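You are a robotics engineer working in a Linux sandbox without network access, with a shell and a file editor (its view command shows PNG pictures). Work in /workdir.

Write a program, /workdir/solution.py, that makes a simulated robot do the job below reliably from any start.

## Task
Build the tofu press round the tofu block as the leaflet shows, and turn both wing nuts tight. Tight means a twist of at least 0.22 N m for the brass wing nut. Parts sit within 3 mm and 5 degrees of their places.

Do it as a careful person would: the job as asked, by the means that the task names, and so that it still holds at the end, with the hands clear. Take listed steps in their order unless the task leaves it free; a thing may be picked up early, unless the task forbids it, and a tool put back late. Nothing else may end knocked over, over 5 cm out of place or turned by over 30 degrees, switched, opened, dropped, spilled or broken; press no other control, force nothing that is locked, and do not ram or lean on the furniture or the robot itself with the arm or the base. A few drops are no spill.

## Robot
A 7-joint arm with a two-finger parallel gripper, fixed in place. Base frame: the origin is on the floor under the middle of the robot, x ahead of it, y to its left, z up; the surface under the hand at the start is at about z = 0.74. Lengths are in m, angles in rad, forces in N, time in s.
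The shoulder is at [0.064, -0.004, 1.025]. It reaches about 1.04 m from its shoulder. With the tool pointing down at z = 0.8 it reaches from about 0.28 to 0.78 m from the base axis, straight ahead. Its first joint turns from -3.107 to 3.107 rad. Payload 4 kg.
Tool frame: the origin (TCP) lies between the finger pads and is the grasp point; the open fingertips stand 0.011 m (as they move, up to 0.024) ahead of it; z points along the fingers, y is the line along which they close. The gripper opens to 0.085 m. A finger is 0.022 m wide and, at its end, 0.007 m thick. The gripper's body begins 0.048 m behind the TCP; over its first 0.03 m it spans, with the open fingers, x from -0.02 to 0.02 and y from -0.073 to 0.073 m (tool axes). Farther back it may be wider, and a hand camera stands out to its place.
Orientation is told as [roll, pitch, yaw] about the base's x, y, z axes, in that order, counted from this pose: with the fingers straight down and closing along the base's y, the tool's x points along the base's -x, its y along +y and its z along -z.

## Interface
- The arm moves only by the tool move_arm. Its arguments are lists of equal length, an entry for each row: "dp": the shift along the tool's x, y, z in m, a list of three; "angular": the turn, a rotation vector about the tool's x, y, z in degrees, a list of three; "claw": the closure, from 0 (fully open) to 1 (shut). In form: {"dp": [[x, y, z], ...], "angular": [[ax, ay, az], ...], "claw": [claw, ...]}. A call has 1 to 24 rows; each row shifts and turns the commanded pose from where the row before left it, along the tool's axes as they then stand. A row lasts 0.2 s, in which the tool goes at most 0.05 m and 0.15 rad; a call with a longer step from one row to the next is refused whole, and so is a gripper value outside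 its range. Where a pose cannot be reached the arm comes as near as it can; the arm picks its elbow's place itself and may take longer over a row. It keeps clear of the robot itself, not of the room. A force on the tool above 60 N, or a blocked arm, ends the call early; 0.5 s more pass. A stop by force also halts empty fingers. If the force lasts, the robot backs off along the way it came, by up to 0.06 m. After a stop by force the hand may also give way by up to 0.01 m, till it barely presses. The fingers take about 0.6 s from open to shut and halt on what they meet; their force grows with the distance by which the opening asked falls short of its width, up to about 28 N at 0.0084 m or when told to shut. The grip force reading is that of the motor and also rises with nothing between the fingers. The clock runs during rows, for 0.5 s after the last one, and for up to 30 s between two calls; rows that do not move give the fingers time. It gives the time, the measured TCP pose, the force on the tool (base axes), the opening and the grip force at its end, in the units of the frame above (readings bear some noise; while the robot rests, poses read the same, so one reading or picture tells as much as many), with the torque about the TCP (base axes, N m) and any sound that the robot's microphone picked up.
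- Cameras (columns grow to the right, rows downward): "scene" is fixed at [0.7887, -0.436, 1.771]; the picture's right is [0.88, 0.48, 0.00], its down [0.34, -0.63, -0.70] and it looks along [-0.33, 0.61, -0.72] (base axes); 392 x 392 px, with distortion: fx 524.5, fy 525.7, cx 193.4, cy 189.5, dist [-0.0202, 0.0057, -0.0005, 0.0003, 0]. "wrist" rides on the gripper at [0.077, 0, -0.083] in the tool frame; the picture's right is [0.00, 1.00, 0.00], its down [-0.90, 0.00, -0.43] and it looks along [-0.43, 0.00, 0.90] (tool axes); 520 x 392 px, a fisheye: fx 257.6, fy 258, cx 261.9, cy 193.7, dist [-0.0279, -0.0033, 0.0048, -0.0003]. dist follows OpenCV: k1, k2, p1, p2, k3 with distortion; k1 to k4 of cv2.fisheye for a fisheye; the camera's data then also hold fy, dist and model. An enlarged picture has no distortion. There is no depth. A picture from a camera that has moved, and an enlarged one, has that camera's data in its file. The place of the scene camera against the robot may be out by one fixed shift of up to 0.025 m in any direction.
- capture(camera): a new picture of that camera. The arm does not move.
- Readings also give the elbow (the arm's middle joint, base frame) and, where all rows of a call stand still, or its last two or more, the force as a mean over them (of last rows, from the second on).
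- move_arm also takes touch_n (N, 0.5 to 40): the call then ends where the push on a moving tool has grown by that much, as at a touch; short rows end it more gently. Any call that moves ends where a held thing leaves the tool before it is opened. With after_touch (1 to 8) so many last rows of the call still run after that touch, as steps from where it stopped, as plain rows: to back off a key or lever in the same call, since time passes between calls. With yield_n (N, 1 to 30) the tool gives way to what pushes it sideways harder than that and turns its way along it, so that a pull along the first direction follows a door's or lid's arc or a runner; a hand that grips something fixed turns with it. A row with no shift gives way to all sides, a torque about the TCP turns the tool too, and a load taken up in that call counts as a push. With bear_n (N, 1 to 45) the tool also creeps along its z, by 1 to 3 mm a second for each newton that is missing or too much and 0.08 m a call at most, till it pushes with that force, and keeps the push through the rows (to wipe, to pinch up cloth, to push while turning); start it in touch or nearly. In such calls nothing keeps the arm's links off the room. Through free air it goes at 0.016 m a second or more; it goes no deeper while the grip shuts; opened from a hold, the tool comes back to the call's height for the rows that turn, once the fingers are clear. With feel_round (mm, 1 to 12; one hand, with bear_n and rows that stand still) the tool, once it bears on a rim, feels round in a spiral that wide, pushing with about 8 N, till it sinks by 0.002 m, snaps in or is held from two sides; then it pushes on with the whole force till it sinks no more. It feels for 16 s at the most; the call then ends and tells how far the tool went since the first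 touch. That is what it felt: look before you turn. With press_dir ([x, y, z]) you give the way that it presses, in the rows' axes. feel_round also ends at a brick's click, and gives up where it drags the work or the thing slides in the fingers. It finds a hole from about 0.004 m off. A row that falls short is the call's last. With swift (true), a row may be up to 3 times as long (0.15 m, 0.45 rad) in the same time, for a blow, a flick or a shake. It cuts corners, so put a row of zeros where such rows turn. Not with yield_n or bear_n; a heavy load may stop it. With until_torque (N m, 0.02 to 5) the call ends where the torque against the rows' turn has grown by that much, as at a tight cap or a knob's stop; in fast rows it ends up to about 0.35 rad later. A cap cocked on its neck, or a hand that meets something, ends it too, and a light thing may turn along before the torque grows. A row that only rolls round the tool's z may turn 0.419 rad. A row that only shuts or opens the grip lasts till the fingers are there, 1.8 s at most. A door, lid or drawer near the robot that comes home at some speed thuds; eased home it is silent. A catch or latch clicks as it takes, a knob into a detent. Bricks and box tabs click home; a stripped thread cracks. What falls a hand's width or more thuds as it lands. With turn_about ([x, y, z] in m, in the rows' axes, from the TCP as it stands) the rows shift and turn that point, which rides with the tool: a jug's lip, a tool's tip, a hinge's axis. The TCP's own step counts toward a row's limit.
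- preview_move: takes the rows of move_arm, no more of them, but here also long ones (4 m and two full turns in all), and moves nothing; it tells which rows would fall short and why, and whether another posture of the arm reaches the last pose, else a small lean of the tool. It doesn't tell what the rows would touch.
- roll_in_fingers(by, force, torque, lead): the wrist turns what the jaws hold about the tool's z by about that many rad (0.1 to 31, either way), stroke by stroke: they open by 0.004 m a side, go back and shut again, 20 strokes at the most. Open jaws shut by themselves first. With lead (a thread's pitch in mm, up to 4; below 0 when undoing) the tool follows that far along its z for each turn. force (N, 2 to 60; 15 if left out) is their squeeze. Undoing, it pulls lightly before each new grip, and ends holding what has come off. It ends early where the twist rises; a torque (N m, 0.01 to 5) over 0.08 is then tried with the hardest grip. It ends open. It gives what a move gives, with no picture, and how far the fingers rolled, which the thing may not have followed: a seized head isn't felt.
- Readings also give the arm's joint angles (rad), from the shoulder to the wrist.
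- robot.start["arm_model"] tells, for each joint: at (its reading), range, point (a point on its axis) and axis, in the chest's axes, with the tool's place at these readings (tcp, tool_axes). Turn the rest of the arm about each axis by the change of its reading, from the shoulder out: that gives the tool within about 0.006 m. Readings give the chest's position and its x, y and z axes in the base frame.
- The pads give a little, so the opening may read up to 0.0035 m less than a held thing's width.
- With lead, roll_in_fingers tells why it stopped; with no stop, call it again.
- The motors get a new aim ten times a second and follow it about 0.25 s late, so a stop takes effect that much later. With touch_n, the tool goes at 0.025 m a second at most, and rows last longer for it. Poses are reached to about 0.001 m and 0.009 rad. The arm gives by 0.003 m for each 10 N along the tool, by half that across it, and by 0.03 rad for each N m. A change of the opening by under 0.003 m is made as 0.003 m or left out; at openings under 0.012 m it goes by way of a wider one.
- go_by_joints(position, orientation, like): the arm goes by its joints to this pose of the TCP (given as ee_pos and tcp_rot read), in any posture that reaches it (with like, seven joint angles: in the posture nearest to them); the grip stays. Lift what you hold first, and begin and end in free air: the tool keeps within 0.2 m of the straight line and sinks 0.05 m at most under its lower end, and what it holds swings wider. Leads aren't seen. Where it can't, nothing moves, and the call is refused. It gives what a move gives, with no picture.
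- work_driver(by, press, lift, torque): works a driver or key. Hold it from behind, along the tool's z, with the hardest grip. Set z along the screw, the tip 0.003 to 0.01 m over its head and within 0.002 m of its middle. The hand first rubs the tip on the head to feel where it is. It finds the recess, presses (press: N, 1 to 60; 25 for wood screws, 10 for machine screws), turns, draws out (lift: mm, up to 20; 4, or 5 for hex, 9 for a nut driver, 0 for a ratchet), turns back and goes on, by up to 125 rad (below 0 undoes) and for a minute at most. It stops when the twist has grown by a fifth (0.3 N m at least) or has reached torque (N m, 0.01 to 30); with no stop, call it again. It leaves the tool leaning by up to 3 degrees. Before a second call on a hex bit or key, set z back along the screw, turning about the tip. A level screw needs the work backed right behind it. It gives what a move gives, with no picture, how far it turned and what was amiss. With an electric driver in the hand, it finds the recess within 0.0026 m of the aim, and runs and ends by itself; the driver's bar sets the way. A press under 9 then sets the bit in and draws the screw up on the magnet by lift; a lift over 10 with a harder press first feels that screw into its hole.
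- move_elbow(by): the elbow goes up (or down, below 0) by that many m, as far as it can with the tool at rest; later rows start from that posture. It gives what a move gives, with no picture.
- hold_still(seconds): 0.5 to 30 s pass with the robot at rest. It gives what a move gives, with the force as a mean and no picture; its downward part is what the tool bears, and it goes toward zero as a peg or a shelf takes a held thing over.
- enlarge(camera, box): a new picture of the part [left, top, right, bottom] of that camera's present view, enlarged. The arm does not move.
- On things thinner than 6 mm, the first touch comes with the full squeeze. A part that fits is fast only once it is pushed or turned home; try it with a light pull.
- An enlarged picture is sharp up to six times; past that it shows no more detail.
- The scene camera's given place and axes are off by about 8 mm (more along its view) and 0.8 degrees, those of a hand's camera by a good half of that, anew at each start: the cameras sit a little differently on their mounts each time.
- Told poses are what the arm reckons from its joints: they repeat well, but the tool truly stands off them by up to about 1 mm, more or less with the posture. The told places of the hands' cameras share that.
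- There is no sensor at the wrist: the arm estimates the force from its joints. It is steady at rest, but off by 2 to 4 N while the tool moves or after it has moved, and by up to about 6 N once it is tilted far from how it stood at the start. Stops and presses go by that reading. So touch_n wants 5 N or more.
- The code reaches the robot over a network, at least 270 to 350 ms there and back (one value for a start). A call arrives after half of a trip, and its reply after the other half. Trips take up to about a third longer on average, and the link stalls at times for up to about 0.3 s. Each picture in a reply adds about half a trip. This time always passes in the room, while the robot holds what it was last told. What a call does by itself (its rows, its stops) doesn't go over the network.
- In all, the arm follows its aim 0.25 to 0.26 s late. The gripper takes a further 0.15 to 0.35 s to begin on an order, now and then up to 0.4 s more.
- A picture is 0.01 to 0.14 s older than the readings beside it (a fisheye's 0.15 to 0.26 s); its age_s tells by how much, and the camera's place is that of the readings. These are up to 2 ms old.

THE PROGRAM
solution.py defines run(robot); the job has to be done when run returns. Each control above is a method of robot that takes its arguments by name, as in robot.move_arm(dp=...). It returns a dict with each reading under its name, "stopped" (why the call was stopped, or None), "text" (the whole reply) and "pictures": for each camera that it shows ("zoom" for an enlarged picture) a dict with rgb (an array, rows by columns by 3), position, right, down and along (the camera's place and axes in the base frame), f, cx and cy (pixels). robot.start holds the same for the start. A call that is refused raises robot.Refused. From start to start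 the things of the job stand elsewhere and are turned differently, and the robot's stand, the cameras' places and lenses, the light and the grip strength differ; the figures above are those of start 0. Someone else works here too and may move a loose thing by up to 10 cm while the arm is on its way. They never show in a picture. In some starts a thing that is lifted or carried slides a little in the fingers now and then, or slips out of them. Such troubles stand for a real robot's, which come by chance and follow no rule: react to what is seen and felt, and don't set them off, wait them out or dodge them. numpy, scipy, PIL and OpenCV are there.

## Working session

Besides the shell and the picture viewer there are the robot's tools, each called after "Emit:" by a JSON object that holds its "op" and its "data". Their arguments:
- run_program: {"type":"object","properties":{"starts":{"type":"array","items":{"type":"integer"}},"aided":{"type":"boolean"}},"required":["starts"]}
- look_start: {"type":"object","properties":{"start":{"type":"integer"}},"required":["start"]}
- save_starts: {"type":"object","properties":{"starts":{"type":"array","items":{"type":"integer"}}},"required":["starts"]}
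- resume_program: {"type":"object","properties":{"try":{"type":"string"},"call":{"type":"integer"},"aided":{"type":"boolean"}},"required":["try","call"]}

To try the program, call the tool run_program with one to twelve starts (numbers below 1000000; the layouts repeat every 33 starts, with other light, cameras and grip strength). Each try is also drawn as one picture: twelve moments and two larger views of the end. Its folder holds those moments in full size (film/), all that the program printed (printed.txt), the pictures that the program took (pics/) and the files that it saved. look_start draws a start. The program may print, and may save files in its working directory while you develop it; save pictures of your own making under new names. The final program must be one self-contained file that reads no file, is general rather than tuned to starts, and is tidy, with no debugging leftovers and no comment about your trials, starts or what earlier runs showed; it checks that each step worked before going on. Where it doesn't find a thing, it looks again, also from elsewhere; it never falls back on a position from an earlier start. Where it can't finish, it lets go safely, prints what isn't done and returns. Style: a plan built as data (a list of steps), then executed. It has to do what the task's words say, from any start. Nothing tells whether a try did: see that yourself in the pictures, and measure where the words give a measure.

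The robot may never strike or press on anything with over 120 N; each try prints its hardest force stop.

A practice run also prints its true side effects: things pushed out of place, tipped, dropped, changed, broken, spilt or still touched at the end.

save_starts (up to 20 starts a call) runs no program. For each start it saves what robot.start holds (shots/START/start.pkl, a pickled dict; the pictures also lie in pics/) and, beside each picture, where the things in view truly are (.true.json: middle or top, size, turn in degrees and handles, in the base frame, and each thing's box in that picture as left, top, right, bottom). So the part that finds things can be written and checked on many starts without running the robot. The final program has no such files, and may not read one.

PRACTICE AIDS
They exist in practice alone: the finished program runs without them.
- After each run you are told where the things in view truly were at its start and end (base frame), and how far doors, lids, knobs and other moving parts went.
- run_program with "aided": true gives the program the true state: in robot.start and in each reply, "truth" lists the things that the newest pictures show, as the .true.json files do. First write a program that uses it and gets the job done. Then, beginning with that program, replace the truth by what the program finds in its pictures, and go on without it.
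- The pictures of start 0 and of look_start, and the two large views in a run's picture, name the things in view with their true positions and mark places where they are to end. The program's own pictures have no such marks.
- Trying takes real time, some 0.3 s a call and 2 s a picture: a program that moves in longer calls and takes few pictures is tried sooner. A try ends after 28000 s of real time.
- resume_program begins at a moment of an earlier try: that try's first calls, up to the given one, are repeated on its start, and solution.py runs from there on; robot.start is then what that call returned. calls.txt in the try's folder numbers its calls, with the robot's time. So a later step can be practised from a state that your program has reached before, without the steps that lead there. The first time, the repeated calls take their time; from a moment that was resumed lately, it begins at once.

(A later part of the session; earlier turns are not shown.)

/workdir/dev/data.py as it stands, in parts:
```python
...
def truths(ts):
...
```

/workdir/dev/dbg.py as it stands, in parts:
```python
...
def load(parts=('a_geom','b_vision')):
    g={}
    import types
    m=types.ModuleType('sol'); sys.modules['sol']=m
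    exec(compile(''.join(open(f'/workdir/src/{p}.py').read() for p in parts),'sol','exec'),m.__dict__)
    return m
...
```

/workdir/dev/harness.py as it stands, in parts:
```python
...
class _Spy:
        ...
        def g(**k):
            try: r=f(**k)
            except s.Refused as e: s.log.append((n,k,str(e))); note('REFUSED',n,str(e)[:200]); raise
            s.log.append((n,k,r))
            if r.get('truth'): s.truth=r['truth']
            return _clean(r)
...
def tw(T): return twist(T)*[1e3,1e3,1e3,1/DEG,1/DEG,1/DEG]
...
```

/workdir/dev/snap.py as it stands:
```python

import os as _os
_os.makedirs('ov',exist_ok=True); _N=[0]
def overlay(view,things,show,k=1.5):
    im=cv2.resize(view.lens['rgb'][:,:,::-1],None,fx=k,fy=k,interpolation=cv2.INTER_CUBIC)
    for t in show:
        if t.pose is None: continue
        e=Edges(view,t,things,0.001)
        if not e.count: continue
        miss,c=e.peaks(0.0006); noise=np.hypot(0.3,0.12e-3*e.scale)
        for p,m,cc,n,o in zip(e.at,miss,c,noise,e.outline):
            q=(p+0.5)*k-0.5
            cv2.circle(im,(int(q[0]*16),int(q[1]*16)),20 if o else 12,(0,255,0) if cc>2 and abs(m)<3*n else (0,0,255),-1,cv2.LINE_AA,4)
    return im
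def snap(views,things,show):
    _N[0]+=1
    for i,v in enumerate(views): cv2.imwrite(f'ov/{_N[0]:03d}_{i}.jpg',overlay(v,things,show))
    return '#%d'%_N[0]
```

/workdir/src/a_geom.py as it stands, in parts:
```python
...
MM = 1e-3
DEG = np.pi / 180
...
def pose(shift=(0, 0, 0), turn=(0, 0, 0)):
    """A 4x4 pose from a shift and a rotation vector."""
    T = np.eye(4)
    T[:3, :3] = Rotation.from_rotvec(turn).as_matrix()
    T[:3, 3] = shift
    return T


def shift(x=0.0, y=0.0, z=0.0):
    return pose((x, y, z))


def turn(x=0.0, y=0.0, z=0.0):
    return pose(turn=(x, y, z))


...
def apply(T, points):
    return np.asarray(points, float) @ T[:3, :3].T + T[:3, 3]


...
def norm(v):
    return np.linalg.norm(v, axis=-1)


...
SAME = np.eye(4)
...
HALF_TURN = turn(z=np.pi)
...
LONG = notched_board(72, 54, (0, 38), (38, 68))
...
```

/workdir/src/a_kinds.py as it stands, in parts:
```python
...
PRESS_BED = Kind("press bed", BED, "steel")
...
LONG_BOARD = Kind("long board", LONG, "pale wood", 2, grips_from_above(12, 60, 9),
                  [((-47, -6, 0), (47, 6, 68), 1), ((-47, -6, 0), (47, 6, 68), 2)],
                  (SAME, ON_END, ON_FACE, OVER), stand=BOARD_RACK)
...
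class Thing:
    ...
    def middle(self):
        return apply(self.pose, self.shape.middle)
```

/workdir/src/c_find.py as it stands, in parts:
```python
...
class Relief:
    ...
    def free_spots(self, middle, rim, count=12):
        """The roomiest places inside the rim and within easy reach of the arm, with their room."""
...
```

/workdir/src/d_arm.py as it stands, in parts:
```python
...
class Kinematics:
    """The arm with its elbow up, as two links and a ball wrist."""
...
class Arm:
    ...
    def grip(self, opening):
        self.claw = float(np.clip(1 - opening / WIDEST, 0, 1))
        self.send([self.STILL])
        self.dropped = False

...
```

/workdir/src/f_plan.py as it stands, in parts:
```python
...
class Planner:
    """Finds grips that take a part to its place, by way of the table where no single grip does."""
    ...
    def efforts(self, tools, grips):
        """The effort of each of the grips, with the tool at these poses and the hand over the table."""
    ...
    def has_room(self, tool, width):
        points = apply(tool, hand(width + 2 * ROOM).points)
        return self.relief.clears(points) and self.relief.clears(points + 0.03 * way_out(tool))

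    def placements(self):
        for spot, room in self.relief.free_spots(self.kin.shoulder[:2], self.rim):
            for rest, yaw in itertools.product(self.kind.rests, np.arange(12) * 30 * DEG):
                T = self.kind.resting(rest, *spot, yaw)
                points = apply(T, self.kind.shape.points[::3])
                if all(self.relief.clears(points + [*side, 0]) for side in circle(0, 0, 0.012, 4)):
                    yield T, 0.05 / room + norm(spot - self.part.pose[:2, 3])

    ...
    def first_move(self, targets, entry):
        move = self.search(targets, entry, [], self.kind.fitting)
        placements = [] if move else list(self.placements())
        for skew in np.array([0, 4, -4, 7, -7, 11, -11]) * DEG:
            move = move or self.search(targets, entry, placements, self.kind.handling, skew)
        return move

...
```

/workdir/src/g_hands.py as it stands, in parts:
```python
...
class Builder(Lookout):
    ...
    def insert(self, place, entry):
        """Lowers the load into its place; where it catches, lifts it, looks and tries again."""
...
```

View /workdir/runs/029_start35/film.png

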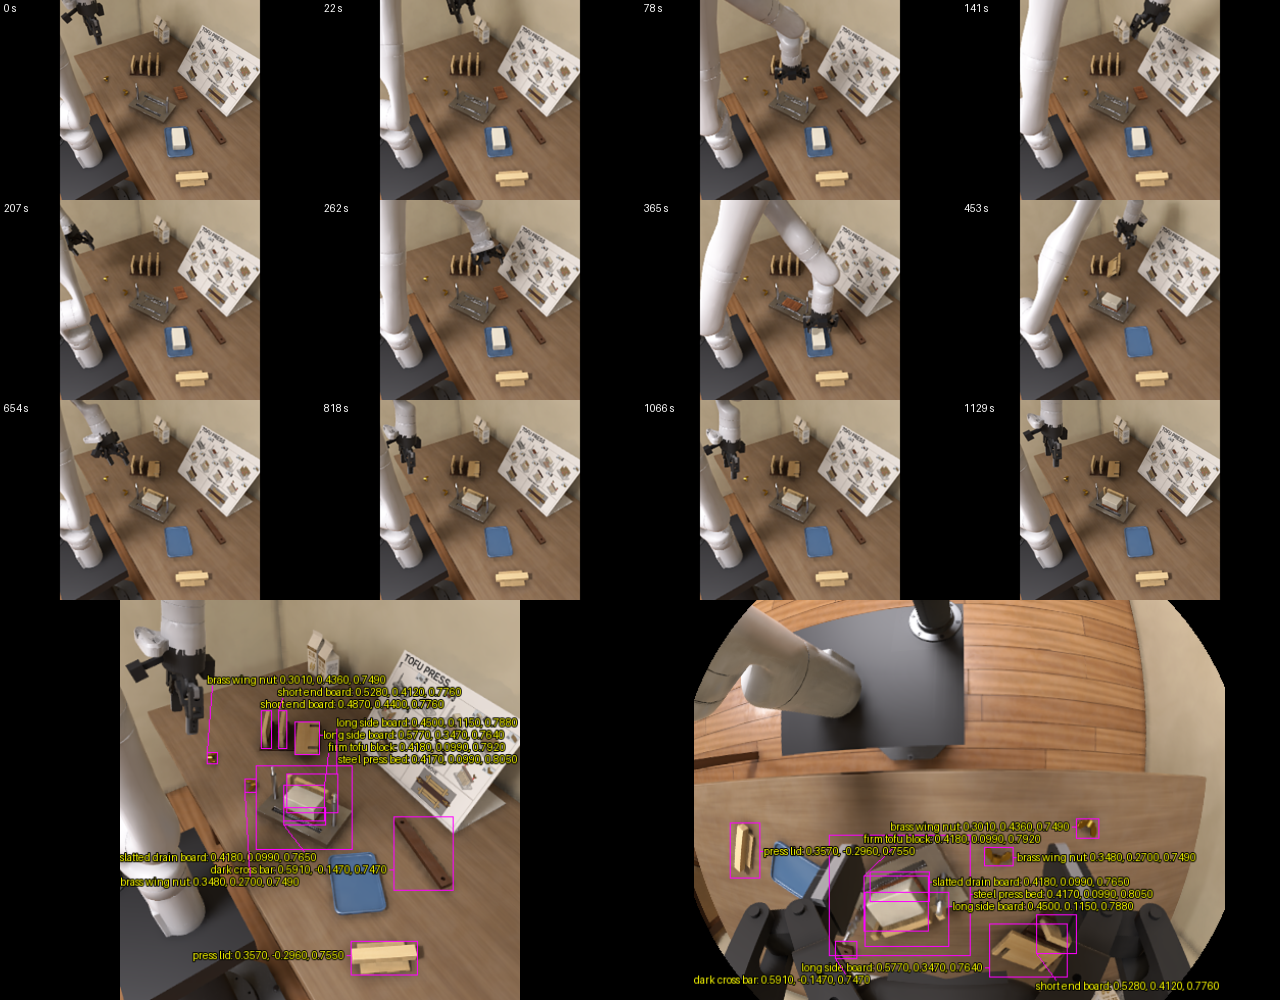

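```bash
cd /workdir; grep -v "cand\|sighting" runs/029_start35/note.txt | sed -n 68,190p | cut -c1-170; ls runs/029_start35/ov; cat dev/harness.py dev/build.sh
```

```text
  found long board 1.08 [546.94, 368.37, 749.8, 44.93, 23.68, 52.44]
  confirm long board 0.37 3.15 False [0.64, -1.06, 0.85, 0.15, 0.0, 0.11]
  confirm short board 0.85 2.2 False [0.72, -0.72, 0.42, -0.09, -0.01, 0.5]
  confirm short board 0.9 1.25 False [-0.17, -0.71, -0.23, -0.03, -0.05, 0.03]
  confirm rack 0.49 8.42 False [0.8, -1.11, 0.86, -0.06, -0.05, 0.02]
  found long board 1.45 [610.25, 358.65, 747.24, 9.97, 4.7, 55.64]
  found long board 1.45 [550.31, 365.77, 756.84, 47.97, 25.5, 51.88]
  review #23
STEP fitting the first long board 223
 move long board True 0.7 [610.25, 358.65, 747.24, 9.97, 4.7, 55.64] [449.2, 115.71, 754.14, -0.0, 0.01, -63.99] [9.0, -0.0, 84.27, -180.0, 0.0, 0.0]
  measure #24 long board 0.93 [-0.06, -0.31, 0.13, -0.05, -0.07, 0.05]
  grip long board 12.2 None [-1.16, 0.0, 0.6]
  measure #25 long board 1.0 [-0.83, 0.18, -0.06, 0.08, 0.87, -0.04]
  measure #26 long board 1.0 [-0.02, -0.01, 0.06, 0.13, 0.53, 0.1]
  bed #27 [0.09, -0.1, 0.38, 0.0, -0.0, -0.03] [0.87, 0.62] [0.0, 0.03, -0.04, 0.03, -0.04, -0.02] [1.0, 0.23]
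  bed #28 [0.19, -0.08, 0.14, -0.01, 0.01, 0.08] [0.95, 0.59] [-0.09, 0.05, -0.1, 0.04, 0.1, 0.02] [1.0, 0.24]
  at entry [0.14, -0.11, 13.58, 0.12, -0.08, -0.09] 0.7
  bed #29 [0.09, 0.09, -0.2, 0.0, 0.01, 0.02] [0.96, 0.66] [0.72, -0.05, 0.57, -0.06, -0.39, -0.03] [1.0, 0.25]
  down 0.0 [0.24, -0.39, 1.35, 0.06, -0.48, -0.14] [0.41, 0.16, -1.55]
  bed #30 [-0.1, -0.04, -0.11, 0.01, -0.0, -0.04] [0.95, 0.62]
  confirm long board 1.0 0.32 False [0.28, 0.17, 0.41, -0.01, 0.5, -0.1]
  placed #31 True
STEP fitting the second long board 255
TROUBLE no long board can be gripped 255
  confirm press bed 0.67 7.48 False [-0.01, 0.07, 0.63, -0.03, -0.02, -0.05]
  confirm tofu 0.83 2.06 False [-0.49, -0.11, -0.27, -1.09, -0.81, -0.35]
  confirm drain board 0.88 0.42 False [0.09, -0.38, 1.95, -0.06, -0.08, 0.27]
  confirm long board 0.78 2.79 False [-0.17, -0.51, -0.73, -0.36, -0.47, -0.07]
  confirm wing nut 0.81 0.64 False [-0.27, -0.01, 1.13, -0.0, -0.54, -0.0]
  found drain board 0.9 [180.28, 258.96, 753.97, -125.62, 128.75, 0.15]
  review #32
STEP fitting the drain board 276
TROUBLE no drain board can be gripped 276
  confirm press bed 0.76 6.91 False [0.19, -0.2, 0.07, 0.03, -0.04, -0.11]
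  confirm tofu 0.82 1.24 False [-0.22, -1.05, 0.16, -1.13, 0.94, 0.31]
  confirm drain board 0.79 0.51 False [1.07, 1.29, -0.04, -0.01, -0.0, 0.06]
  confirm long board 0.89 2.18 False [-0.7, 0.73, 0.14, 0.61, 0.33, 0.17]
  confirm wing nut 0.79 1.16 False [0.03, 0.32, 0.11, 0.0, -0.53, 0.0]
  review #33
STEP fitting the drain board 300
TROUBLE no drain board can be gripped 300
  confirm press bed 0.79 6.38 False [0.42, 0.62, 0.35, 0.28, -0.05, 0.08]
  confirm tofu 0.86 1.08 False [0.05, 1.05, -1.01, 0.5, 0.58, 0.16]
  confirm drain board 0.53 0.18 True [-0.58, 0.48, -0.15, 0.0, 0.01, 0.16]
  confirm long board 0.87 1.49 False [-0.43, -0.46, -1.51, -0.75, -0.03, -0.23]
  confirm wing nut 0.78 1.37 False [-0.21, 0.18, -0.16, 0.0, 0.04, 0.0]
  review #34
STEP fitting the drain board 324
STEP fitting the second long board 324
TROUBLE no long board can be gripped 324
  confirm wing nut 0.74 1.31 False [0.43, 0.08, -0.58, 0.01, 0.55, 0.0]
  confirm wing nut 0.84 0.72 False [-1.02, -0.28, -0.06, 0.0, 1.39, -0.0]
  review #35
STEP fitting the second long board 349
TROUBLE no long board can be gripped 349
REFUSED go_by_joints it found no way there; nothing moved
  confirm wing nut 0.86 0.71 False [0.21, 0.09, 0.63, 0.01, -0.5, -0.0]
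  review #36
STEP fitting the second long board 373
TROUBLE no long board can be gripped 373
REFUSED go_by_joints it found no way there; nothing moved
  review #37
STEP fitting the second long board 399
TROUBLE no long board can be gripped 399
REFUSED go_by_joints it found no way there; nothing moved
  review #38
STEP fitting the second long board 423
TROUBLE no long board can be gripped 423
  confirm wing nut 0.83 0.6 False [-0.3, -0.17, 0.01, 0.0, 0.1, -0.0]
  review #39
STEP fitting the second long board 447
TROUBLE no long board can be gripped 447
  confirm wing nut 0.83 0.68 False [-0.14, 0.01, -0.19, 0.0, 1.2, 0.0]
  review #40
STEP fitting the second long board 472
TROUBLE no long board can be gripped 472
  confirm wing nut 0.84 0.68 False [0.69, -0.09, -0.15, 0.0, -1.54, -0.01]
  review #41
001_0.jpg
001_1.jpg
001_2.jpg
001_3.jpg
001_4.jpg
001_5.jpg
002_0.jpg
002_1.jpg
002_2.jpg
002_3.jpg
002_4.jpg
003_0.jpg
004_0.jpg
004_1.jpg
004_2.jpg
004_3.jpg
004_4.jpg
005_0.jpg
006_0.jpg
006_1.jpg
007_0.jpg
007_1.jpg
008_0.jpg
008_1.jpg
009_0.jpg
009_1.jpg
010_0.jpg
010_1.jpg
011_0.jpg
011_1.jpg
012_0.jpg
013_0.jpg
013_1.jpg
014_0.jpg
014_1.jpg
015_0.jpg
015_1.jpg
016_0.jpg
016_1.jpg
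017_0.jpg
017_1.jpg
018_0.jpg
018_1.jpg
019_0.jpg
019_1.jpg
020_0.jpg
021_0.jpg
021_1.jpg
022_0.jpg
022_1.jpg
023_0.jpg
023_1.jpg
023_2.jpg
023_3.jpg
023_4.jpg
024_0.jpg
024_1.jpg
025_0.jpg
025_1.jpg
026_0.jpg
026_1.jpg
027_0.jpg
027_1.jpg
028_0.jpg
028_1.jpg
029_0.jpg
029_1.jpg
030_0.jpg
030_1.jpg
031_0.jpg
031_1.jpg
032_0.jpg
032_1.jpg
032_2.jpg
032_3.jpg
032_4.jpg
033_0.jpg
033_1.jpg
033_2.jpg
033_3.jpg
033_4.jpg
034_0.jpg
034_1.jpg
034_2.jpg
034_3.jpg
034_4.jpg
035_0.jpg
035_1.jpg
035_2.jpg
035_3.jpg
035_4.jpg
036_0.jpg
036_1.jpg
036_2.jpg
036_3.jpg
036_4.jpg
037_0.jpg
037_1.jpg
037_2.jpg
037_3.jpg
037_4.jpg
038_0.jpg
038_1.jpg
038_2.jpg
038_3.jpg
038_4.jpg
039_0.jpg
039_1.jpg
039_2.jpg
039_3.jpg
039_4.jpg
040_0.jpg
040_1.jpg
040_2.jpg
040_3.jpg
040_4.jpg
041_0.jpg
041_1.jpg
041_2.jpg
041_3.jpg
041_4.jpg

import pickle as _pk, time as _time, traceback as _tb
_run=run
def _clean(r):
    return {k:v for k,v in r.items() if k!='truth'}
class _Spy:
    def __init__(s,r): s._r=r; s.start=_clean(r.start); s.Refused=r.Refused; s.log=[('start',{},r.start)]; s.truth=r.start.get('truth')
    def __getattr__(s,n):
        f=getattr(s._r,n)
        def g(**k):
            try: r=f(**k)
            except s.Refused as e: s.log.append((n,k,str(e))); note('REFUSED',n,str(e)[:200]); raise
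            s.log.append((n,k,r))
            if r.get('truth'): s.truth=r['truth']
            return _clean(r)
        return g
_F=open('note.txt','w')
def note(*a):
    print(*[np.round(x,2).tolist() if isinstance(x,(np.ndarray,float,np.floating)) else x for x in a],file=_F,flush=True)
def tw(T): return twist(T)*[1e3,1e3,1e3,1/DEG,1/DEG,1/DEG]
def run(robot):
    spy=_Spy(robot)
    try: globals().get('main',_run)(spy)
    except Exception: note(_tb.format_exc()); print(_tb.format_exc()[-600:])
    finally: _pk.dump(spy.log,open('log.pkl','wb'))
#!/bin/bash
# usage: build.sh experiment.py  -> solution.py with harness
cd /workdir; cat src/*.py dev/harness.py dev/snap.py "$@" > solution.py; python3 -m py_compile solution.py
```

Emit:
{"op": "run_program", "data": {"starts": [3], "aided": true}}

```text
start 3: the program ran to its end; ended at 1038 s after 479 calls; force stops 0; side effects: none; picture: runs/030_start3/film.png
truly, at the start (base frame, m): steel press bed middle [0.446, 0.227, 0.805], turned -2.0 degrees; slatted drain board middle [0.477, -0.12, 0.747], turned -148.0 degrees; firm tofu block middle [0.46, 0.048, 0.765], turned -95.0 degrees; long side board middle [0.534, 0.419, 0.78], turned -77.0 degrees; long side board middle [0.583, 0.43, 0.78], turned -77.0 degrees; short end board middle [0.437, 0.398, 0.776], turned -77.0 degrees; short end board middle [0.485, 0.408, 0.776], turned -77.0 degrees; press lid middle [0.742, -0.002, 0.755], turned -108.0 degrees; dark cross bar middle [0.618, 0.15, 0.747], turned 88.0 degrees; brass wing nut middle [0.32, 0.121, 0.749], turned -44.0 degrees; brass wing nut middle [0.372, 0.366, 0.749], turned 79.0 degrees; blue tofu dish middle [0.46, 0.048, 0.745], turned -92.0 degrees; board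 rack middle [0.51, 0.414, 0.749], turned -77.0 degrees; leaflet middle [0.759, 0.309, 0.873], turned -90.0 degrees
truly, at the end (base frame, m): steel press bed middle [0.446, 0.227, 0.805], turned -2.0 degrees; slatted drain board middle [0.446, 0.226, 0.765], turned 178.0 degrees; firm tofu block middle [0.447, 0.227, 0.792], turned 179.0 degrees; long side board middle [0.511, 0.131, 0.763], turned 177.0 degrees; long side board middle [0.447, 0.263, 0.788], turned 179.0 degrees; short end board middle [0.437, 0.398, 0.776], turned -77.0 degrees; short end board middle [0.485, 0.408, 0.776], turned -77.0 degrees; press lid middle [0.742, -0.002, 0.755], turned -108.0 degrees; dark cross bar middle [0.618, 0.15, 0.747], turned 88.0 degrees; brass wing nut middle [0.32, 0.121, 0.749], turned -44.0 degrees; brass wing nut middle [0.372, 0.366, 0.749], turned 79.0 degrees; blue tofu dish middle [0.46, 0.048, 0.745], turned -92.0 degrees; leaflet middle [0.759, 0.309, 0.873], turned -90.0 degrees; board rack middle [0.51, 0.414, 0.749], turned -77.0 degrees
While fitting the drain board: the drain board sits badly in the fingers.
While fitting the drain board: the drain board is not where it was.
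While fitting the first long board: the long board slipped out of the fingers.
While fitting the second long board: no long board can be gripped.
While fitting the second long board: no long board can be gripped.
While fitting the second long board: no long board can be gripped.
While fitting the second long board: no long board can be gripped.
While fitting the second long board: no long board can be gripped.
While fitting the second long board: no long board can be gripped.
While fitting the second long board: no long board can be gripped.
While fitting the second long board: no long board can be gripped.
Not done: fitting the second long board; fitting the first short board; fitting the second short board; fitting the lid; fitting the cross bar; fitting the first wing nut; tightening the first wing nut; fitting the second wing nut; tightening the second wing nut; checking the finished press.
```

```bash
cd /workdir; grep -v "cand\|sighting" runs/030_start3/note.txt | sed -n 17,120p | cut -c1-170
```

```text
  survey #1 [-2.34, 1.66, -5.51, -0.06, -0.31, 0.13]
STEP fitting the drain board 46
 move drain board True 0.32 [475.0, -121.17, 738.96, -0.06, 0.02, 31.98] [445.86, 226.48, 757.58, -0.15, 0.05, -1.68] [3.74, -0.0, 28.06, 179.01, -0.0, 18.82]
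  measure #2 drain board 0.79 [1.07, -0.02, -0.04, 0.05, 0.14, 0.16]
  grip drain board 51.7 None [1.26, -0.05, 0.47]
  measure #3 drain board 0.94 [-1.46, 0.1, -1.9, 0.1, 0.33, 0.08]
  measure #4 drain board 0.99 [0.0, -0.01, -0.11, -0.06, -0.25, -0.1]
  bed #5 [0.28, 0.29, 0.21, 0.14, -0.05, 0.02] [0.9, 0.53] [0.84, -0.37, 1.79, -0.01, -0.54, -0.05] [0.94, 0.16]
  bed #6 [-0.11, 0.04, -0.06, -0.01, 0.0, 0.11] [0.9, 0.64] [0.18, -0.06, 0.53, 0.02, 0.74, -0.05] [0.67, 0.22]
  bed #7 [0.26, -0.0, 0.03, 0.0, 0.0, -0.1] [0.91, 0.71] [-0.35, 0.23, -1.01, -0.03, 3.41, 0.21] [0.82, 0.19]
  bed #8 [-0.14, 0.26, -0.13, 0.0, -0.0, 0.04] [0.91, 0.72] [-0.09, 0.11, -0.24, -0.04, -0.01, -0.03] [0.81, 0.19]
TROUBLE the drain board sits badly in the fingers 74
  found drain board 1.8 [590.58, -120.41, 740.39, 0.06, -0.29, 178.29]
  confirm tofu 0.9 0.71 False [-1.06, -0.26, -0.12, 0.0, 0.01, 0.77]
  confirm drain board 0.63 2.47 False [-0.0, 0.01, 0.01, -0.02, 0.0, -0.0]
  confirm lid 0.98 1.58 False [-1.17, -0.59, 0.14, 0.03, 0.03, 0.11]
  confirm dish 0.58 2.62 False [0.34, 2.28, -0.27, -0.01, 0.07, 0.13]
  review #9
  confirm press bed 0.74 11.05 False [0.06, -0.24, 0.54, -0.06, -0.09, -0.07]
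  confirm tofu 0.93 0.96 False [0.91, 0.14, 0.15, 0.0, -0.01, -0.9]
  confirm cross bar 0.89 1.94 False [-0.02, 0.09, -0.03, 0.01, -0.02, 0.07]
  confirm long board 0.94 1.1 False [0.4, 0.09, -0.17, 0.0, -0.01, 0.28]
  confirm short board 0.9 1.11 False [-0.29, 0.21, -0.35, -0.02, 0.0, 0.58]
  confirm short board 0.79 1.09 False [0.33, 0.19, -0.16, 0.03, 0.02, -0.07]
  confirm wing nut 0.78 0.83 False [-0.11, -0.02, -0.11, 0.0, 0.1, -0.0]
  confirm wing nut 0.76 0.84 False [0.23, -0.08, 0.02, -0.0, -0.12, -0.0]
  confirm rack 0.83 3.25 False [-0.71, -1.15, 0.04, -0.06, -0.06, -0.12]
  confirm dish 0.66 3.49 False [0.18, 1.05, -0.67, 0.01, -0.14, 0.34]
  review #10
STEP fitting the drain board 123
 move drain board True 0.13 [590.59, -120.42, 740.4, 0.06, -0.32, 178.29] [446.18, 226.8, 758.17, -0.14, 0.11, 178.32] [-3.74, 0.0, 28.06, -0.0, -168.0, -0.0]
  measure #11 drain board 0.49 [0.42, 0.49, -0.37, 0.04, 0.21, -0.21]
TROUBLE the drain board is not where it was 129
  confirm tofu 0.95 1.19 False [-0.83, -0.05, -0.18, 0.02, -0.0, 0.71]
  confirm drain board 0.73 2.47 False [0.23, 0.35, -0.41, -0.02, -0.02, -0.02]
  confirm lid 0.98 1.69 False [-0.02, 0.22, -0.2, 0.04, 0.01, -0.11]
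  confirm dish 0.68 2.57 False [-0.49, -0.6, -0.05, 0.0, 0.05, -0.11]
  review #12
STEP fitting the drain board 152
 move drain board True 0.13 [590.35, -120.77, 739.98, 0.1, -0.36, 178.27] [446.18, 226.8, 758.17, -0.14, 0.11, 178.32] [-3.74, 0.0, 28.06, -0.0, -168.0, -0.0]
  measure #13 drain board 0.6 [0.16, 0.16, -0.08, 0.04, 0.09, -0.19]
  grip drain board 51.7 None [0.02, 0.6, 0.58]
  measure #14 drain board 0.96 [0.79, -0.04, -2.07, 0.18, -0.14, -0.18]
  measure #15 drain board 0.81 [-0.09, 0.15, 0.13, 0.04, 0.94, -0.18]
  bed #16 [-0.33, 0.22, -0.36, 0.05, 0.09, 0.03] [0.92, 0.53] [0.63, -0.23, -0.14, 0.08, -1.48, 0.04] [0.94, 0.15]
  bed #17 [0.03, -0.18, -0.25, -0.0, 0.0, 0.1] [0.88, 0.63] [-0.09, -0.15, 0.14, 0.07, -0.26, 0.03] [0.91, 0.19]
  at entry [-0.59, -0.44, 9.6, 0.07, 0.18, -0.21] 0.7
  bed #18 [0.34, -0.14, 0.22, 0.0, -0.0, -0.05] [0.92, 0.69] [-1.6, -0.52, 2.18, -0.0, -0.63, 0.03] [0.96, 0.15]
  down 0.0 [-1.76, -1.1, 3.16, 0.07, -0.34, -0.13] [-0.2, 1.14, 0.76]
  bed #19 [-0.12, 0.24, -0.27, 0.0, 0.0, -0.01] [0.93, 0.68] [0.09, 0.28, -1.94, -0.12, 0.88, -0.01] [0.93, 0.2]
  bed #20 [0.3, -0.36, 0.11, -0.0, -0.0, 0.03] [0.91, 0.65] [-0.17, -0.05, 0.28, -0.07, 0.3, 0.09] [0.77, 0.21]
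  at entry [-0.28, 0.05, 9.61, 0.04, -0.02, 0.01] 0.7
  bed #21 [-0.17, 0.51, 0.18, -0.0, -0.0, 0.01] [0.92, 0.74] [-0.66, -0.36, 1.1, 0.07, 1.06, 0.13] [0.97, 0.18]
  down 0.0 [-1.06, -0.52, 2.13, 0.12, 1.04, 0.13] [0.6, 1.35, 1.65]
  bed #22 [-0.25, -0.49, -0.11, 0.0, -0.0, 0.04] [0.96, 0.74]
  confirm drain board 0.82 0.24 False [1.0, -0.0, -0.67, 0.28, -0.26, -0.29]
  placed #23 True
STEP fitting the tofu 192
 move tofu True 0.13 [459.8, 48.57, 743.4, -0.28, -0.12, -95.08] [446.01, 226.59, 771.68, -0.0, 0.01, 178.47] [-0.0, 0.0, 27.51, 0.0, 180.0, 0.0]
  measure #24 tofu 1.0 [0.89, 0.55, 0.01, 0.03, 0.18, -0.17]
  grip tofu 47.5 None [-0.59, 0.37, 1.26]
  measure #25 tofu 1.0 [0.23, -0.16, 0.82, 0.06, -1.05, -0.03]
  measure #26 tofu 1.0 [-0.06, -0.06, -0.6, -0.01, 0.98, -0.03]
  bed #27 [0.02, 0.07, 0.06, 0.0, 0.0, -0.11] [0.93, 0.57] [-0.04, -0.04, -0.15, 0.01, 0.15, -0.04] [1.0, 0.18]
  bed #28 [0.16, 0.16, -0.05, 0.0, -0.0, 0.01] [0.89, 0.65] [-0.28, -0.06, 0.43, -0.03, 0.61, 0.04] [0.99, 0.28]
  at entry [-0.23, -0.41, 8.01, 0.15, -0.12, 0.16] 0.7
  bed #29 [0.13, 0.29, -0.05, -0.0, -0.0, -0.03] [0.91, 0.77] [0.17, 0.03, -0.33, -0.03, -0.37, 0.0] [0.98, 0.37]
  down 0.0 [0.24, -0.08, 0.33, 0.12, -0.5, 0.19] [0.64, -0.05, -1.77]
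  bed #30 [-0.4, -0.49, -0.1, -0.01, 0.01, -0.07] [0.93, 0.74]
  confirm tofu 0.96 0.31 False [-0.3, -0.73, -1.19, 0.16, 0.05, -0.01]
  placed #31 True
STEP fitting the first long board 222
 move long board True 0.22 [535.1, 419.64, 744.67, -0.01, -0.05, 103.05] [447.0, 262.6, 753.54, -0.01, 0.01, -1.72] [9.0, -0.0, 84.27, -180.0, 0.0, 0.0]
  measure #32 long board 0.96 [0.23, 0.81, -0.01, -0.01, 0.14, -0.52]
  grip long board 12.1 None [0.61, -0.38, 0.23]
  measure #33 long board 1.0 [-0.66, 0.06, 1.66, -0.13, 0.73, 0.03]
TROUBLE the long board slipped out of the fingers 237
  found long board 1.63 [512.65, 164.69, 768.19, -3.03, -135.72, 115.01]
  confirm press bed 0.8 7.85 False [-0.12, -0.24, 0.38, -0.05, 0.19, 0.05]
  confirm tofu 0.78 2.5 False [-0.38, 0.52, 1.23, 1.32, 0.22, 0.12]
  confirm drain board 0.8 0.38 False [-0.77, -0.1, 0.12, 0.74, 0.59, 0.13]
  confirm cross bar 0.84 1.73 False [-0.29, -0.16, 0.07, -0.01, 0.01, 0.04]
  confirm long board 0.86 2.4 False [-0.03, 0.01, 0.0, 0.0, 0.01, -0.0]
  confirm long board 0.91 1.34 False [-0.01, -0.23, -0.12, -0.07, 0.01, 0.03]
  confirm short board 0.84 1.7 False [0.46, -0.22, 0.1, -0.05, -0.01, -0.88]
  confirm short board 0.8 1.51 False [-0.36, -0.15, 0.26, 0.06, -0.0, -0.45]
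  confirm wing nut 0.76 1.12 False [0.25, 0.25, -0.02, 0.0, -0.32, 0.0]
  confirm wing nut 0.71 0.51 False [-0.43, -0.01, -0.04, -0.0, 0.47, 0.0]
  confirm rack 0.71 6.41 False [0.21, 0.15, 0.34, -0.22, -0.08, 0.06]
  confirm dish 0.79 1.81 False [1.49, 0.31, -0.06, 0.01, -0.03, -1.18]
  review #34
STEP fitting the first long board 260
 move long board True 0.36 [584.03, 430.23, 745.17, 0.41, -0.28, -77.2] [446.89, 262.38, 753.89, 0.31, 0.09, 178.33] [-9.0, 0.0, 84.27, 0.0, 180.0, 0.0]
  measure #35 long board 0.94 [-0.25, -0.46, 0.16, -0.15, -0.25, -0.25]
  grip long board 12.1 None [-0.97, -0.15, 0.82]
  measure #36 long board 1.0 [0.34, -0.36, 0.87, -0.17, -0.12, 0.06]
  measure #37 long board 1.0 [0.02, -0.13, -0.4, -0.1, 0.05, -0.05]
  bed #38 [0.17, 0.21, 0.18, 0.06, -0.18, 0.07] [0.96, 0.57] [0.01, -0.07, -0.0, -0.06, -0.0, -0.01] [1.0, 0.2]
  bed #39 [0.34, 0.17, -0.14, -0.0, 0.01, 0.03] [0.99, 0.65] [-0.01, -0.06, 0.05, -0.06, -0.06, -0.04] [1.0, 0.21]
  at entry [0.46, -0.3, 13.98, -0.11, -0.21, 0.19] 0.7
  bed #40 [-0.33, -0.02, 0.16, 0.0, 0.0, 0.02] [0.96, 0.7] [-1.47, -0.08, 0.03, -0.1, 1.03, 0.02] [0.97, 0.22]
  down 0.0 [-0.95, -0.16, 0.03, -0.21, 0.82, 0.19] [0.07, -0.14, 1.02]
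  bed #41 [0.22, -0.28, -0.17, 0.0, -0.01, -0.04] [0.92, 0.61]
  confirm long board 0.96 0.32 False [-0.63, -0.32, 0.23, -0.03, -0.01, 0.12]
```

View /workdir/runs/030_start3/film.png

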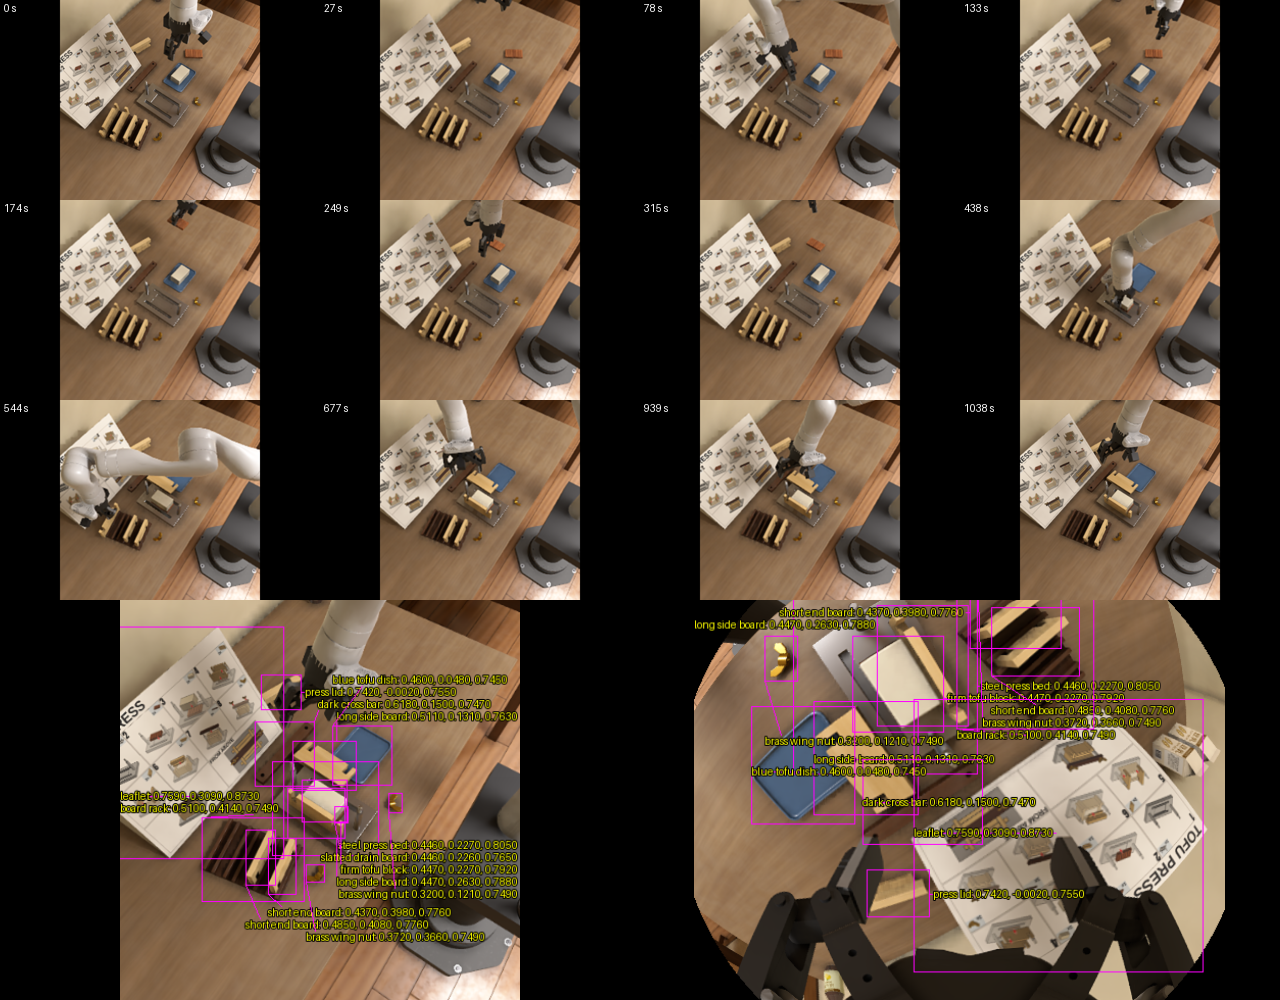

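```bash
cd /workdir; cat dev/replay.py dev/snap.py dev/data.py dev/t5.py; cat runs/030_start3/calls.txt | sed -n 222,240p | cut -c1-200
```

```text
"""usage: replay.py runfolder : runs solution.py on the logged replies, in /tmp/rp"""
import sys,pickle,os,types,shutil
run=os.path.abspath(sys.argv[1]); log=pickle.load(open(run+'/log.pkl','rb'))
shutil.rmtree('/tmp/rp',ignore_errors=True); os.makedirs('/tmp/rp'); os.chdir('/tmp/rp')
class End(BaseException): pass
class R:
    class Refused(Exception): pass
    start=log[0][2]; i=0
    def __getattr__(s,n):
        def g(**k):
            R.i+=1
            if R.i>=len(log): raise End('log over')
            if log[R.i][0]!=n: raise End(f'call {R.i}: {n} but log has {log[R.i][0]}')
            if isinstance(log[R.i][2],str): raise R.Refused(log[R.i][2])
            return log[R.i][2]
        return g
m=types.ModuleType('sol'); sys.modules['sol']=m
exec(compile(open('/workdir/solution.py').read(),'/workdir/solution.py','exec'),m.__dict__)
m._pk=types.SimpleNamespace(dump=lambda *a:None,load=pickle.load)
try: m.run(R())
except End as e: print('END',e)

import os as _os
_os.makedirs('ov',exist_ok=True); _N=[0]
def overlay(view,things,show,k=1.5):
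    im=cv2.resize(view.lens['rgb'][:,:,::-1],None,fx=k,fy=k,interpolation=cv2.INTER_CUBIC)
    for t in show:
        if t.pose is None: continue
        e=Edges(view,t,things,0.001)
        if not e.count: continue
        miss,c=e.peaks(0.0006); noise=np.hypot(0.3,0.12e-3*e.scale)
        for p,m,cc,n,o in zip(e.at,miss,c,noise,e.outline):
            q=(p+0.5)*k-0.5
            cv2.circle(im,(int(q[0]*16),int(q[1]*16)),20 if o else 12,(0,255,0) if cc>2 and abs(m)<3*n else (0,0,255),-1,cv2.LINE_AA,4)
    return im
def snap(views,things,show):
    _N[0]+=1
    for i,v in enumerate(views): cv2.imwrite(f'ov/{_N[0]:03d}_{i}.jpg',overlay(v,things,show))
    return '#%d'%_N[0]
import sys,pickle,glob,json,numpy as np,cv2,types,os
def loadall():
    m=types.ModuleType('sol'); sys.modules['sol']=m
    src=''.join(open(f).read() for f in sorted(glob.glob('/workdir/src/*.py')))
    open('/tmp/sol_src.py','w').write(src)
    m.note=lambda *a:None; m.snap=lambda *a:''
    exec(compile(src,'/tmp/sol_src.py','exec'),m.__dict__)
    m.tw=lambda T: m.twist(T)*[1e3,1e3,1e3,57.3,57.3,57.3]
    return m
S=loadall(); globals().update({k:v for k,v in S.__dict__.items() if not k.startswith('__')})
np.set_printoptions(precision=2,suppress=True,linewidth=200)
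from dbg import sheet
def tool_of(r): return pose(r["ee_pos"], Rotation.from_euler("xyz", r["tcp_rot"]).as_rotvec()) @ DOWN
_K={'steel press bed':PRESS_BED,'slatted drain board':DRAIN_BOARD,'firm tofu block':TOFU_BLOCK,'long side board':LONG_BOARD,'short end board':SHORT_BOARD,'press lid':PRESS_LID,'dark cross bar':CROSS_BAR,'brass wing nut':WING_NUT,'board rack':BOARD_RACK,'blue tofu dish':TOFU_DISH,'leaflet':LEAFLET_STAND}
def truths(ts):
    out=[]
    for t in ts:
        if t['name'] in _K:
            k=_K[t['name']]; sh=k.shape; R=turn(z=t['yaw']*DEG)@turn(x=t.get('tilt',0)*DEG)
            T=shift(*t['centre'])@R@shift(*-sh.middle)
            if sh is not NUT: T[2,3]=t['foot_top_z'][0]
            if not any(o.kind is k and norm(o.pose[:3,3]-T[:3,3])<.01 for o in out): out.append(Thing(k,T))
    return out
def dataset(run):
    log=pickle.load(open(run+'/log.pkl','rb')); st=log[0][2]
    cam=Camera(st['pictures']['wrist'],tool_of(st)); wide=[];zoom=[];ts=[];op=st['opening']
    for n,k,r in log:
        if isinstance(r,str): continue
        op=r.get('opening',op); ts+=r.get('truth') or []
        p=r.get('pictures') or {}
        if n in('start','capture') and 'wrist' in p: wide.append(View(p['wrist'],cam,op))
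        if 'zoom' in p: zoom.append(View(p['zoom'],cam,op))
    return cam,wide,zoom,truths(ts)
def shot(s):
    st=pickle.load(open(f'/workdir/shots/{s}/start.pkl','rb')); cam=Camera(st['pictures']['wrist'],tool_of(st)); ts=[]
    for f in glob.glob(f'/workdir/shots/{s}/pics/*.true.json'):
        d=json.load(open(f)); ts+=d['things'] if isinstance(d,dict) else d
    return cam,View(st['pictures']['wrist'],cam,st['opening']),truths(ts)
def draw(view,things,k=1.5,col=(0,255,0),im=None):
    if im is None: im=cv2.resize(view.lens['rgb'][:,:,::-1],None,fx=k,fy=k,interpolation=cv2.INTER_CUBIC)
    for t in things:
        e=Edges(view,t,[t],0.001)
        if not e.count: continue
        for p in e.at:
            q=(p+0.5)*k-0.5; cv2.circle(im,(int(q[0]*16),int(q[1]*16)),9,col,-1,cv2.LINE_AA,4)
    return im
import sys; sys.path.insert(0,'dev')
from dbg import *
import time,types
S=load(('a_geom','a_kinds','b_vision','d_arm','e_bench','f_plan')); globals().update({k:v for k,v in S.__dict__.items() if not k.startswith('__')})
K={'steel press bed':PRESS_BED,'slatted drain board':DRAIN_BOARD,'firm tofu block':TOFU_BLOCK,'long side board':LONG_BOARD,'short end board':SHORT_BOARD,'press lid':PRESS_LID,'dark cross bar':CROSS_BAR,'brass wing nut':WING_NUT,'board rack':Kind('rack',RACK),'blue tofu dish':Kind('dish',DISH),'leaflet':Kind('leaflet',LEAFLET)}
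def layout(i):
    T={}
    for f in glob.glob(f'shots/{i}/pics/*.true.json'):
        d=json.load(open(f)); d=d if isinstance(d,list) else d.get('things',d)
        for t in d: T[(t['name'],tuple(t['centre']))]=t
    out=[]
    for t in T.values():
        if t['name'] in K:
            k=K[t['name']]; out.append(Thing(k.name,k.shape,shift(*t['centre'])@turn(z=t['yaw']*DEG)@turn(x=t.get('tilt',0)*DEG)@pose(-k.shape.middle),kind=k))
            if k is not WING_NUT: out[-1].pose[2,3]=t['foot_top_z'][0]
    return out
PL={DRAIN_BOARD:[shift(z=.02)],TOFU_BLOCK:[shift(z=.034)],LONG_BOARD:[shift(0,s*.036,.014) for s in(1,-1)],SHORT_BOARD:[shift(s*.054,0,.022)@QUARTER_TURN for s in (1,-1)],PRESS_LID:[shift(z=.074)],CROSS_BAR:[shift(z=.104)],WING_NUT:[shift(s*.088,0,.13) for s in (1,-1)]}
EN={SHORT_BOARD:.066,CROSS_BAR:.033,LONG_BOARD:.014}
if __name__=='__main__':
  t0=time.time(); print({k.name:len(k.handling.all) for k in PL},time.time()-t0,len(hand(.03).points))
  for i in map(int,sys.argv[1:]) if sys.argv[1:] else range(33):
    st=pickle.load(open(f'shots/{i}/start.pkl','rb')); kin=Kinematics(st); things=layout(i); bed=[t for t in things if t.kind is PRESS_BED][0]; out=[]
    b=types.SimpleNamespace(kin=kin,things=things,barred=set(),rim=ConvexHull(np.vstack([apply(t.pose,t.shape.corners)[:,:2] for t in things])).equations)
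    q=np.array([.3,.5,0,1.3,.4,1.1,-2]); assert np.allclose(kin.joints(kin.tool(q)),q)
    for k in PL:
        parts=sorted([t for t in things if t.kind is k],key=lambda t:norm(t.pose[:2,3]))
        for p,P in zip(parts,PL[k]):
            t0=time.time(); tg=[bed.pose@P@turn(z=a) for a in np.arange(0,2*np.pi,np.pi/(6 if k is WING_NUT else 1))]; s=''
            pl=Planner(b,p)
            if all(pl.effort(lifted(t,EN.get(k,.01))@g.tool)==np.inf for t in tg for g in k.grips): out.append(k.name+' TARGET'); continue
            for n in range(5):
                m=Planner(b,p).first_move(tg,EN.get(k,.01))
                if not m: s+=' FAIL(%d spots, %d grips)'%(len(list(pl.relief.free_spots(kin.shoulder[:2],b.rim))),np.isfinite(pl.efforts(p.pose@k.handling.tools,k.handling)).sum()); break
                if m.final: break
                s+=' [%.0f>%.0f]'%tuple(np.arccos(np.clip(-(T@m.grip.tool)[2,2],-1,1))/DEG for T in (p.pose,m.to))+' sk%.0f'%(twist(inv(m.grip.tool)@m.approach)[3]/DEG)*(not np.allclose(m.grip.tool,m.approach)); p.pose=m.to
            if s and (k is not WING_NUT or 'FAIL' in s or 'sk' in s): out.append(k.name[:5]+s+' %.0fs'%(time.time()-t0))
            p.pose=tg[0]
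    print(i,'; '.join(out),flush=True)
222 445.7 s move_arm
223 449.7 s move_arm
224 453.7 s move_arm
225 455.7 s go_by_joints
226 457.1 s move_arm
227 457.4 s enlarge
228 457.9 s enlarge
229 459.6 s move_arm
230 463.0 s move_arm
231 464.4 s move_arm
232 467.2 s move_arm
233 467.5 s enlarge
234 468.0 s enlarge
235 472.2 s move_arm
236 475.5 s move_arm
237 476.9 s move_arm
238 478.7 s move_arm
239 483.4 s move_arm
240 486.4 s go_by_joints
```

```bash
cd /workdir; python3 -c "import mujoco" 2>&1 | tail -1; python3 -c "import pybullet" 2>&1 | tail -1; which gcc g++ cc; cat > dev/t20.py <<'E'
import sys; sys.path.insert(0,'dev')
from data import *
import time
def untw(v): v=np.array(v,float); return pose(v[:3]*MM,v[3:]*DEG)
def scene(run):
    log=pickle.load(open(run+'/log.pkl','rb')); st=log[0][2]; first={}; 
    ts=[r['truth'] for n,k,r in log if isinstance(r,dict) and r.get('truth')]
    all0=truths(sum(ts[:8],[])); last=truths(sum(ts[::-1][:12],[]))
    things=last+[t for t in all0 if not any(o.kind is t.kind for o in last)]
    return Kinematics(st),things,all0
for run,p,near in (('runs/030_start3',[512.65,164.69,768.19,-3.03,-135.72,115.01],(.511,.131)),('runs/029_start35',None,(.577,.347))):
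    kin,things,all0=scene(run); part=min((t for t in things if t.kind is LONG_BOARD),key=lambda t:norm(t.middle[:2]-near))
    part.pose=untw(p) if p else shift(.577,.347,.764)@turn(z=-124*DEG)@turn(x=-np.pi/2)@pose(-LONG.middle)
    bed=[t for t in things if t.kind is PRESS_BED][0]
    rim=ConvexHull(np.vstack([apply(t.pose,t.shape.corners)[:,:2] for t in all0 if t.kind.grips or t.kind is PRESS_BED])).equations
    b=types.SimpleNamespace(kin=kin,things=things,barred=set(),rim=rim,width=0)
    pl=Planner(b,part); g=part.kind.handling; tools=part.pose@g.tools
    e=pl.efforts(tools,g); print(run,len(things),'feasible',np.isfinite(e).sum(),'room',sum(pl.has_room(tools[n],g.all[n].width) for n in np.flatnonzero(np.isfinite(e))))
    print('spots',[(s,r) for s,r in pl.relief.free_spots(kin.shoulder[:2],rim)]); P=list(pl.placements()); print('placements',len(P))
    tg=[bed.pose@shift(0,-.036,.014)@h for h in (SAME,HALF_TURN)]
    t0=time.time(); m=pl.first_move(tg,.014); print(m and (m.cost,tw(m.to),tw(m.grip.tool)),time.time()-t0)
E
python3 dev/t20.py
```

```text
ModuleNotFoundError: No module named 'pybullet'
runs/030_start3 14 feasible 42 room 12
spots [(array([ 0.45, -0.16]), np.float64(0.13)), (array([ 0.59, -0.12]), np.float64(0.12727922061357855)), (array([ 0.53, -0.14]), np.float64(0.11401754250991379)), (array([ 0.6 , -0.06]), np.float64(0.09848857801796104)), (array([ 0.65, -0.1 ]), np.float64(0.07810249675906654)), (array([ 0.42, -0.1 ]), np.float64(0.07071067811865475)), (array([ 0.48, -0.1 ]), np.float64(0.07)), (array([ 0.54, -0.08]), np.float64(0.06403124237432849)), (array([ 0.64, -0.01]), np.float64(0.0608276253029822)), (array([0.57, 0.  ]), np.float64(0.05830951894845301)), (array([0.6, 0.3]), np.float64(0.05099019513592785)), (array([0.56, 0.06]), np.float64(0.04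))]
placements 366
None 2.5249974727630615
runs/029_start35 13 feasible 87 room 6
spots [(array([0.63, 0.14]), np.float64(0.147648230602334)), (array([0.63, 0.08]), np.float64(0.12083045973594572)), (array([0.58, 0.18]), np.float64(0.11045361017187261)), (array([0.64, 0.2 ]), np.float64(0.10295630140987001)), (array([0.53, 0.22]), np.float64(0.08944271909999159)), (array([0.57, 0.12]), np.float64(0.0854400374531753)), (array([ 0.49, -0.3 ]), np.float64(0.08)), (array([0.44, 0.3 ]), np.float64(0.07615773105863909)), (array([0.37, 0.36]), np.float64(0.07280109889280519)), (array([0.39, 0.47]), np.float64(0.07280109889280519)), (array([0.29, 0.34]), np.float64(0.07071067811865475)), (array([0.59, 0.03]), np.float64(0.07))]
placements 434
None 2.7528467178344727which: no gcc in (/usr/local/sbin:/usr/local/bin:/usr/sbin:/usr/bin:/sbin:/bin)
which: no g++ in (/usr/local/sbin:/usr/local/bin:/usr/sbin:/usr/bin:/sbin:/bin)
which: no cc in (/usr/local/sbin:/usr/local/bin:/usr/sbin:/usr/bin:/sbin:/bin)
```

```bash
cd /workdir; python3 -c "import mujoco; print(mujoco.__version__)"; python3 - <<'E'
import pickle,numpy as np
for run in ('runs/029_start35','runs/030_start3'):
    log=pickle.load(open(run+'/log.pkl','rb'))
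    for i,(n,k,r) in enumerate(log):
        if isinstance(r,dict) and r.get('stopped'):
            print(run,i,n,r['stopped'][:120],r['ee_pos'],r['opening'],log[i-1][2].get('ee_pos'),len(k.get('dp',[])))
r=log[-1][2]; print(r['text'][:900])
for n,k,r in log[::-1]:
    if isinstance(r,dict) and r.get('truth'):
        for t in r['truth'][:4]: print(t)
        break
E
```

```text
3.10.0
runs/029_start35 99 move_arm stopped in row 6: the held thing left the tool; the commanded pose is now the measured one [0.6013, 0.1086, 0.8236] 0.0355 [0.6013, 0.1084, 0.7683] 10
runs/029_start35 200 move_arm stopped in row 6: the held thing left the tool; the commanded pose is now the measured one [0.5753, 0.359, 0.9865] 0.0 None 17
runs/030_start3 236 move_arm stopped in row 13: the held thing left the tool; the commanded pose is now the measured one [0.4616, 0.2698, 0.9798] 0.0 [0.5077, 0.3482, 0.986] 16
clock: 1038.1
ee_pos: [0.5049, 0.1983, 1.0175]
tcp_rot: [0.311, -0.064, -0.546]
wrist_force: [0.2, 0.0, 0.5]
mean force: [0.44, 0.22, 0.55]
wrist_torque: [0.08, 0.12, 0.12]
opening: 0.0851
gripper_force: 0.0
joint angles: [0.279, 0.265, -0.052, 1.696, -0.173, 0.908, 2.365]
elbow: [0.167, 0.0249, 1.4311]
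joints allow a turn about the tool's z of: [6.283, -1.745]
chest position: [0.0001, -0.0001, 1.0249]
chest axes: [[1.0, 0.0, 0.0], [0.0, 1.0, 0.0], [0.0, 0.0, 1.0]]
{'name': 'steel press bed', 'centre': [0.446, 0.227, 0.805], 'size': [0.21, 0.124, 0.131], 'yaw': -2.0, 'tilt': 0, 'foot_top_z': [0.74, 0.871]}
{'name': 'slatted drain board', 'centre': [0.446, 0.226, 0.765], 'size': [0.092, 0.052, 0.014], 'yaw': 178.0, 'tilt': 0, 'foot_top_z': [0.758, 0.772]}
{'name': 'firm tofu block', 'centre': [0.447, 0.227, 0.792], 'size': [0.088, 0.052, 0.04], 'yaw': 179.0, 'tilt': 0, 'foot_top_z': [0.772, 0.812]}
{'name': 'long side board', 'centre': [0.511, 0.131, 0.763], 'size': [0.144, 0.012, 0.068], 'yaw': 177.0, 'tilt': 100, 'foot_top_z': [0.75, 0.775]}
```

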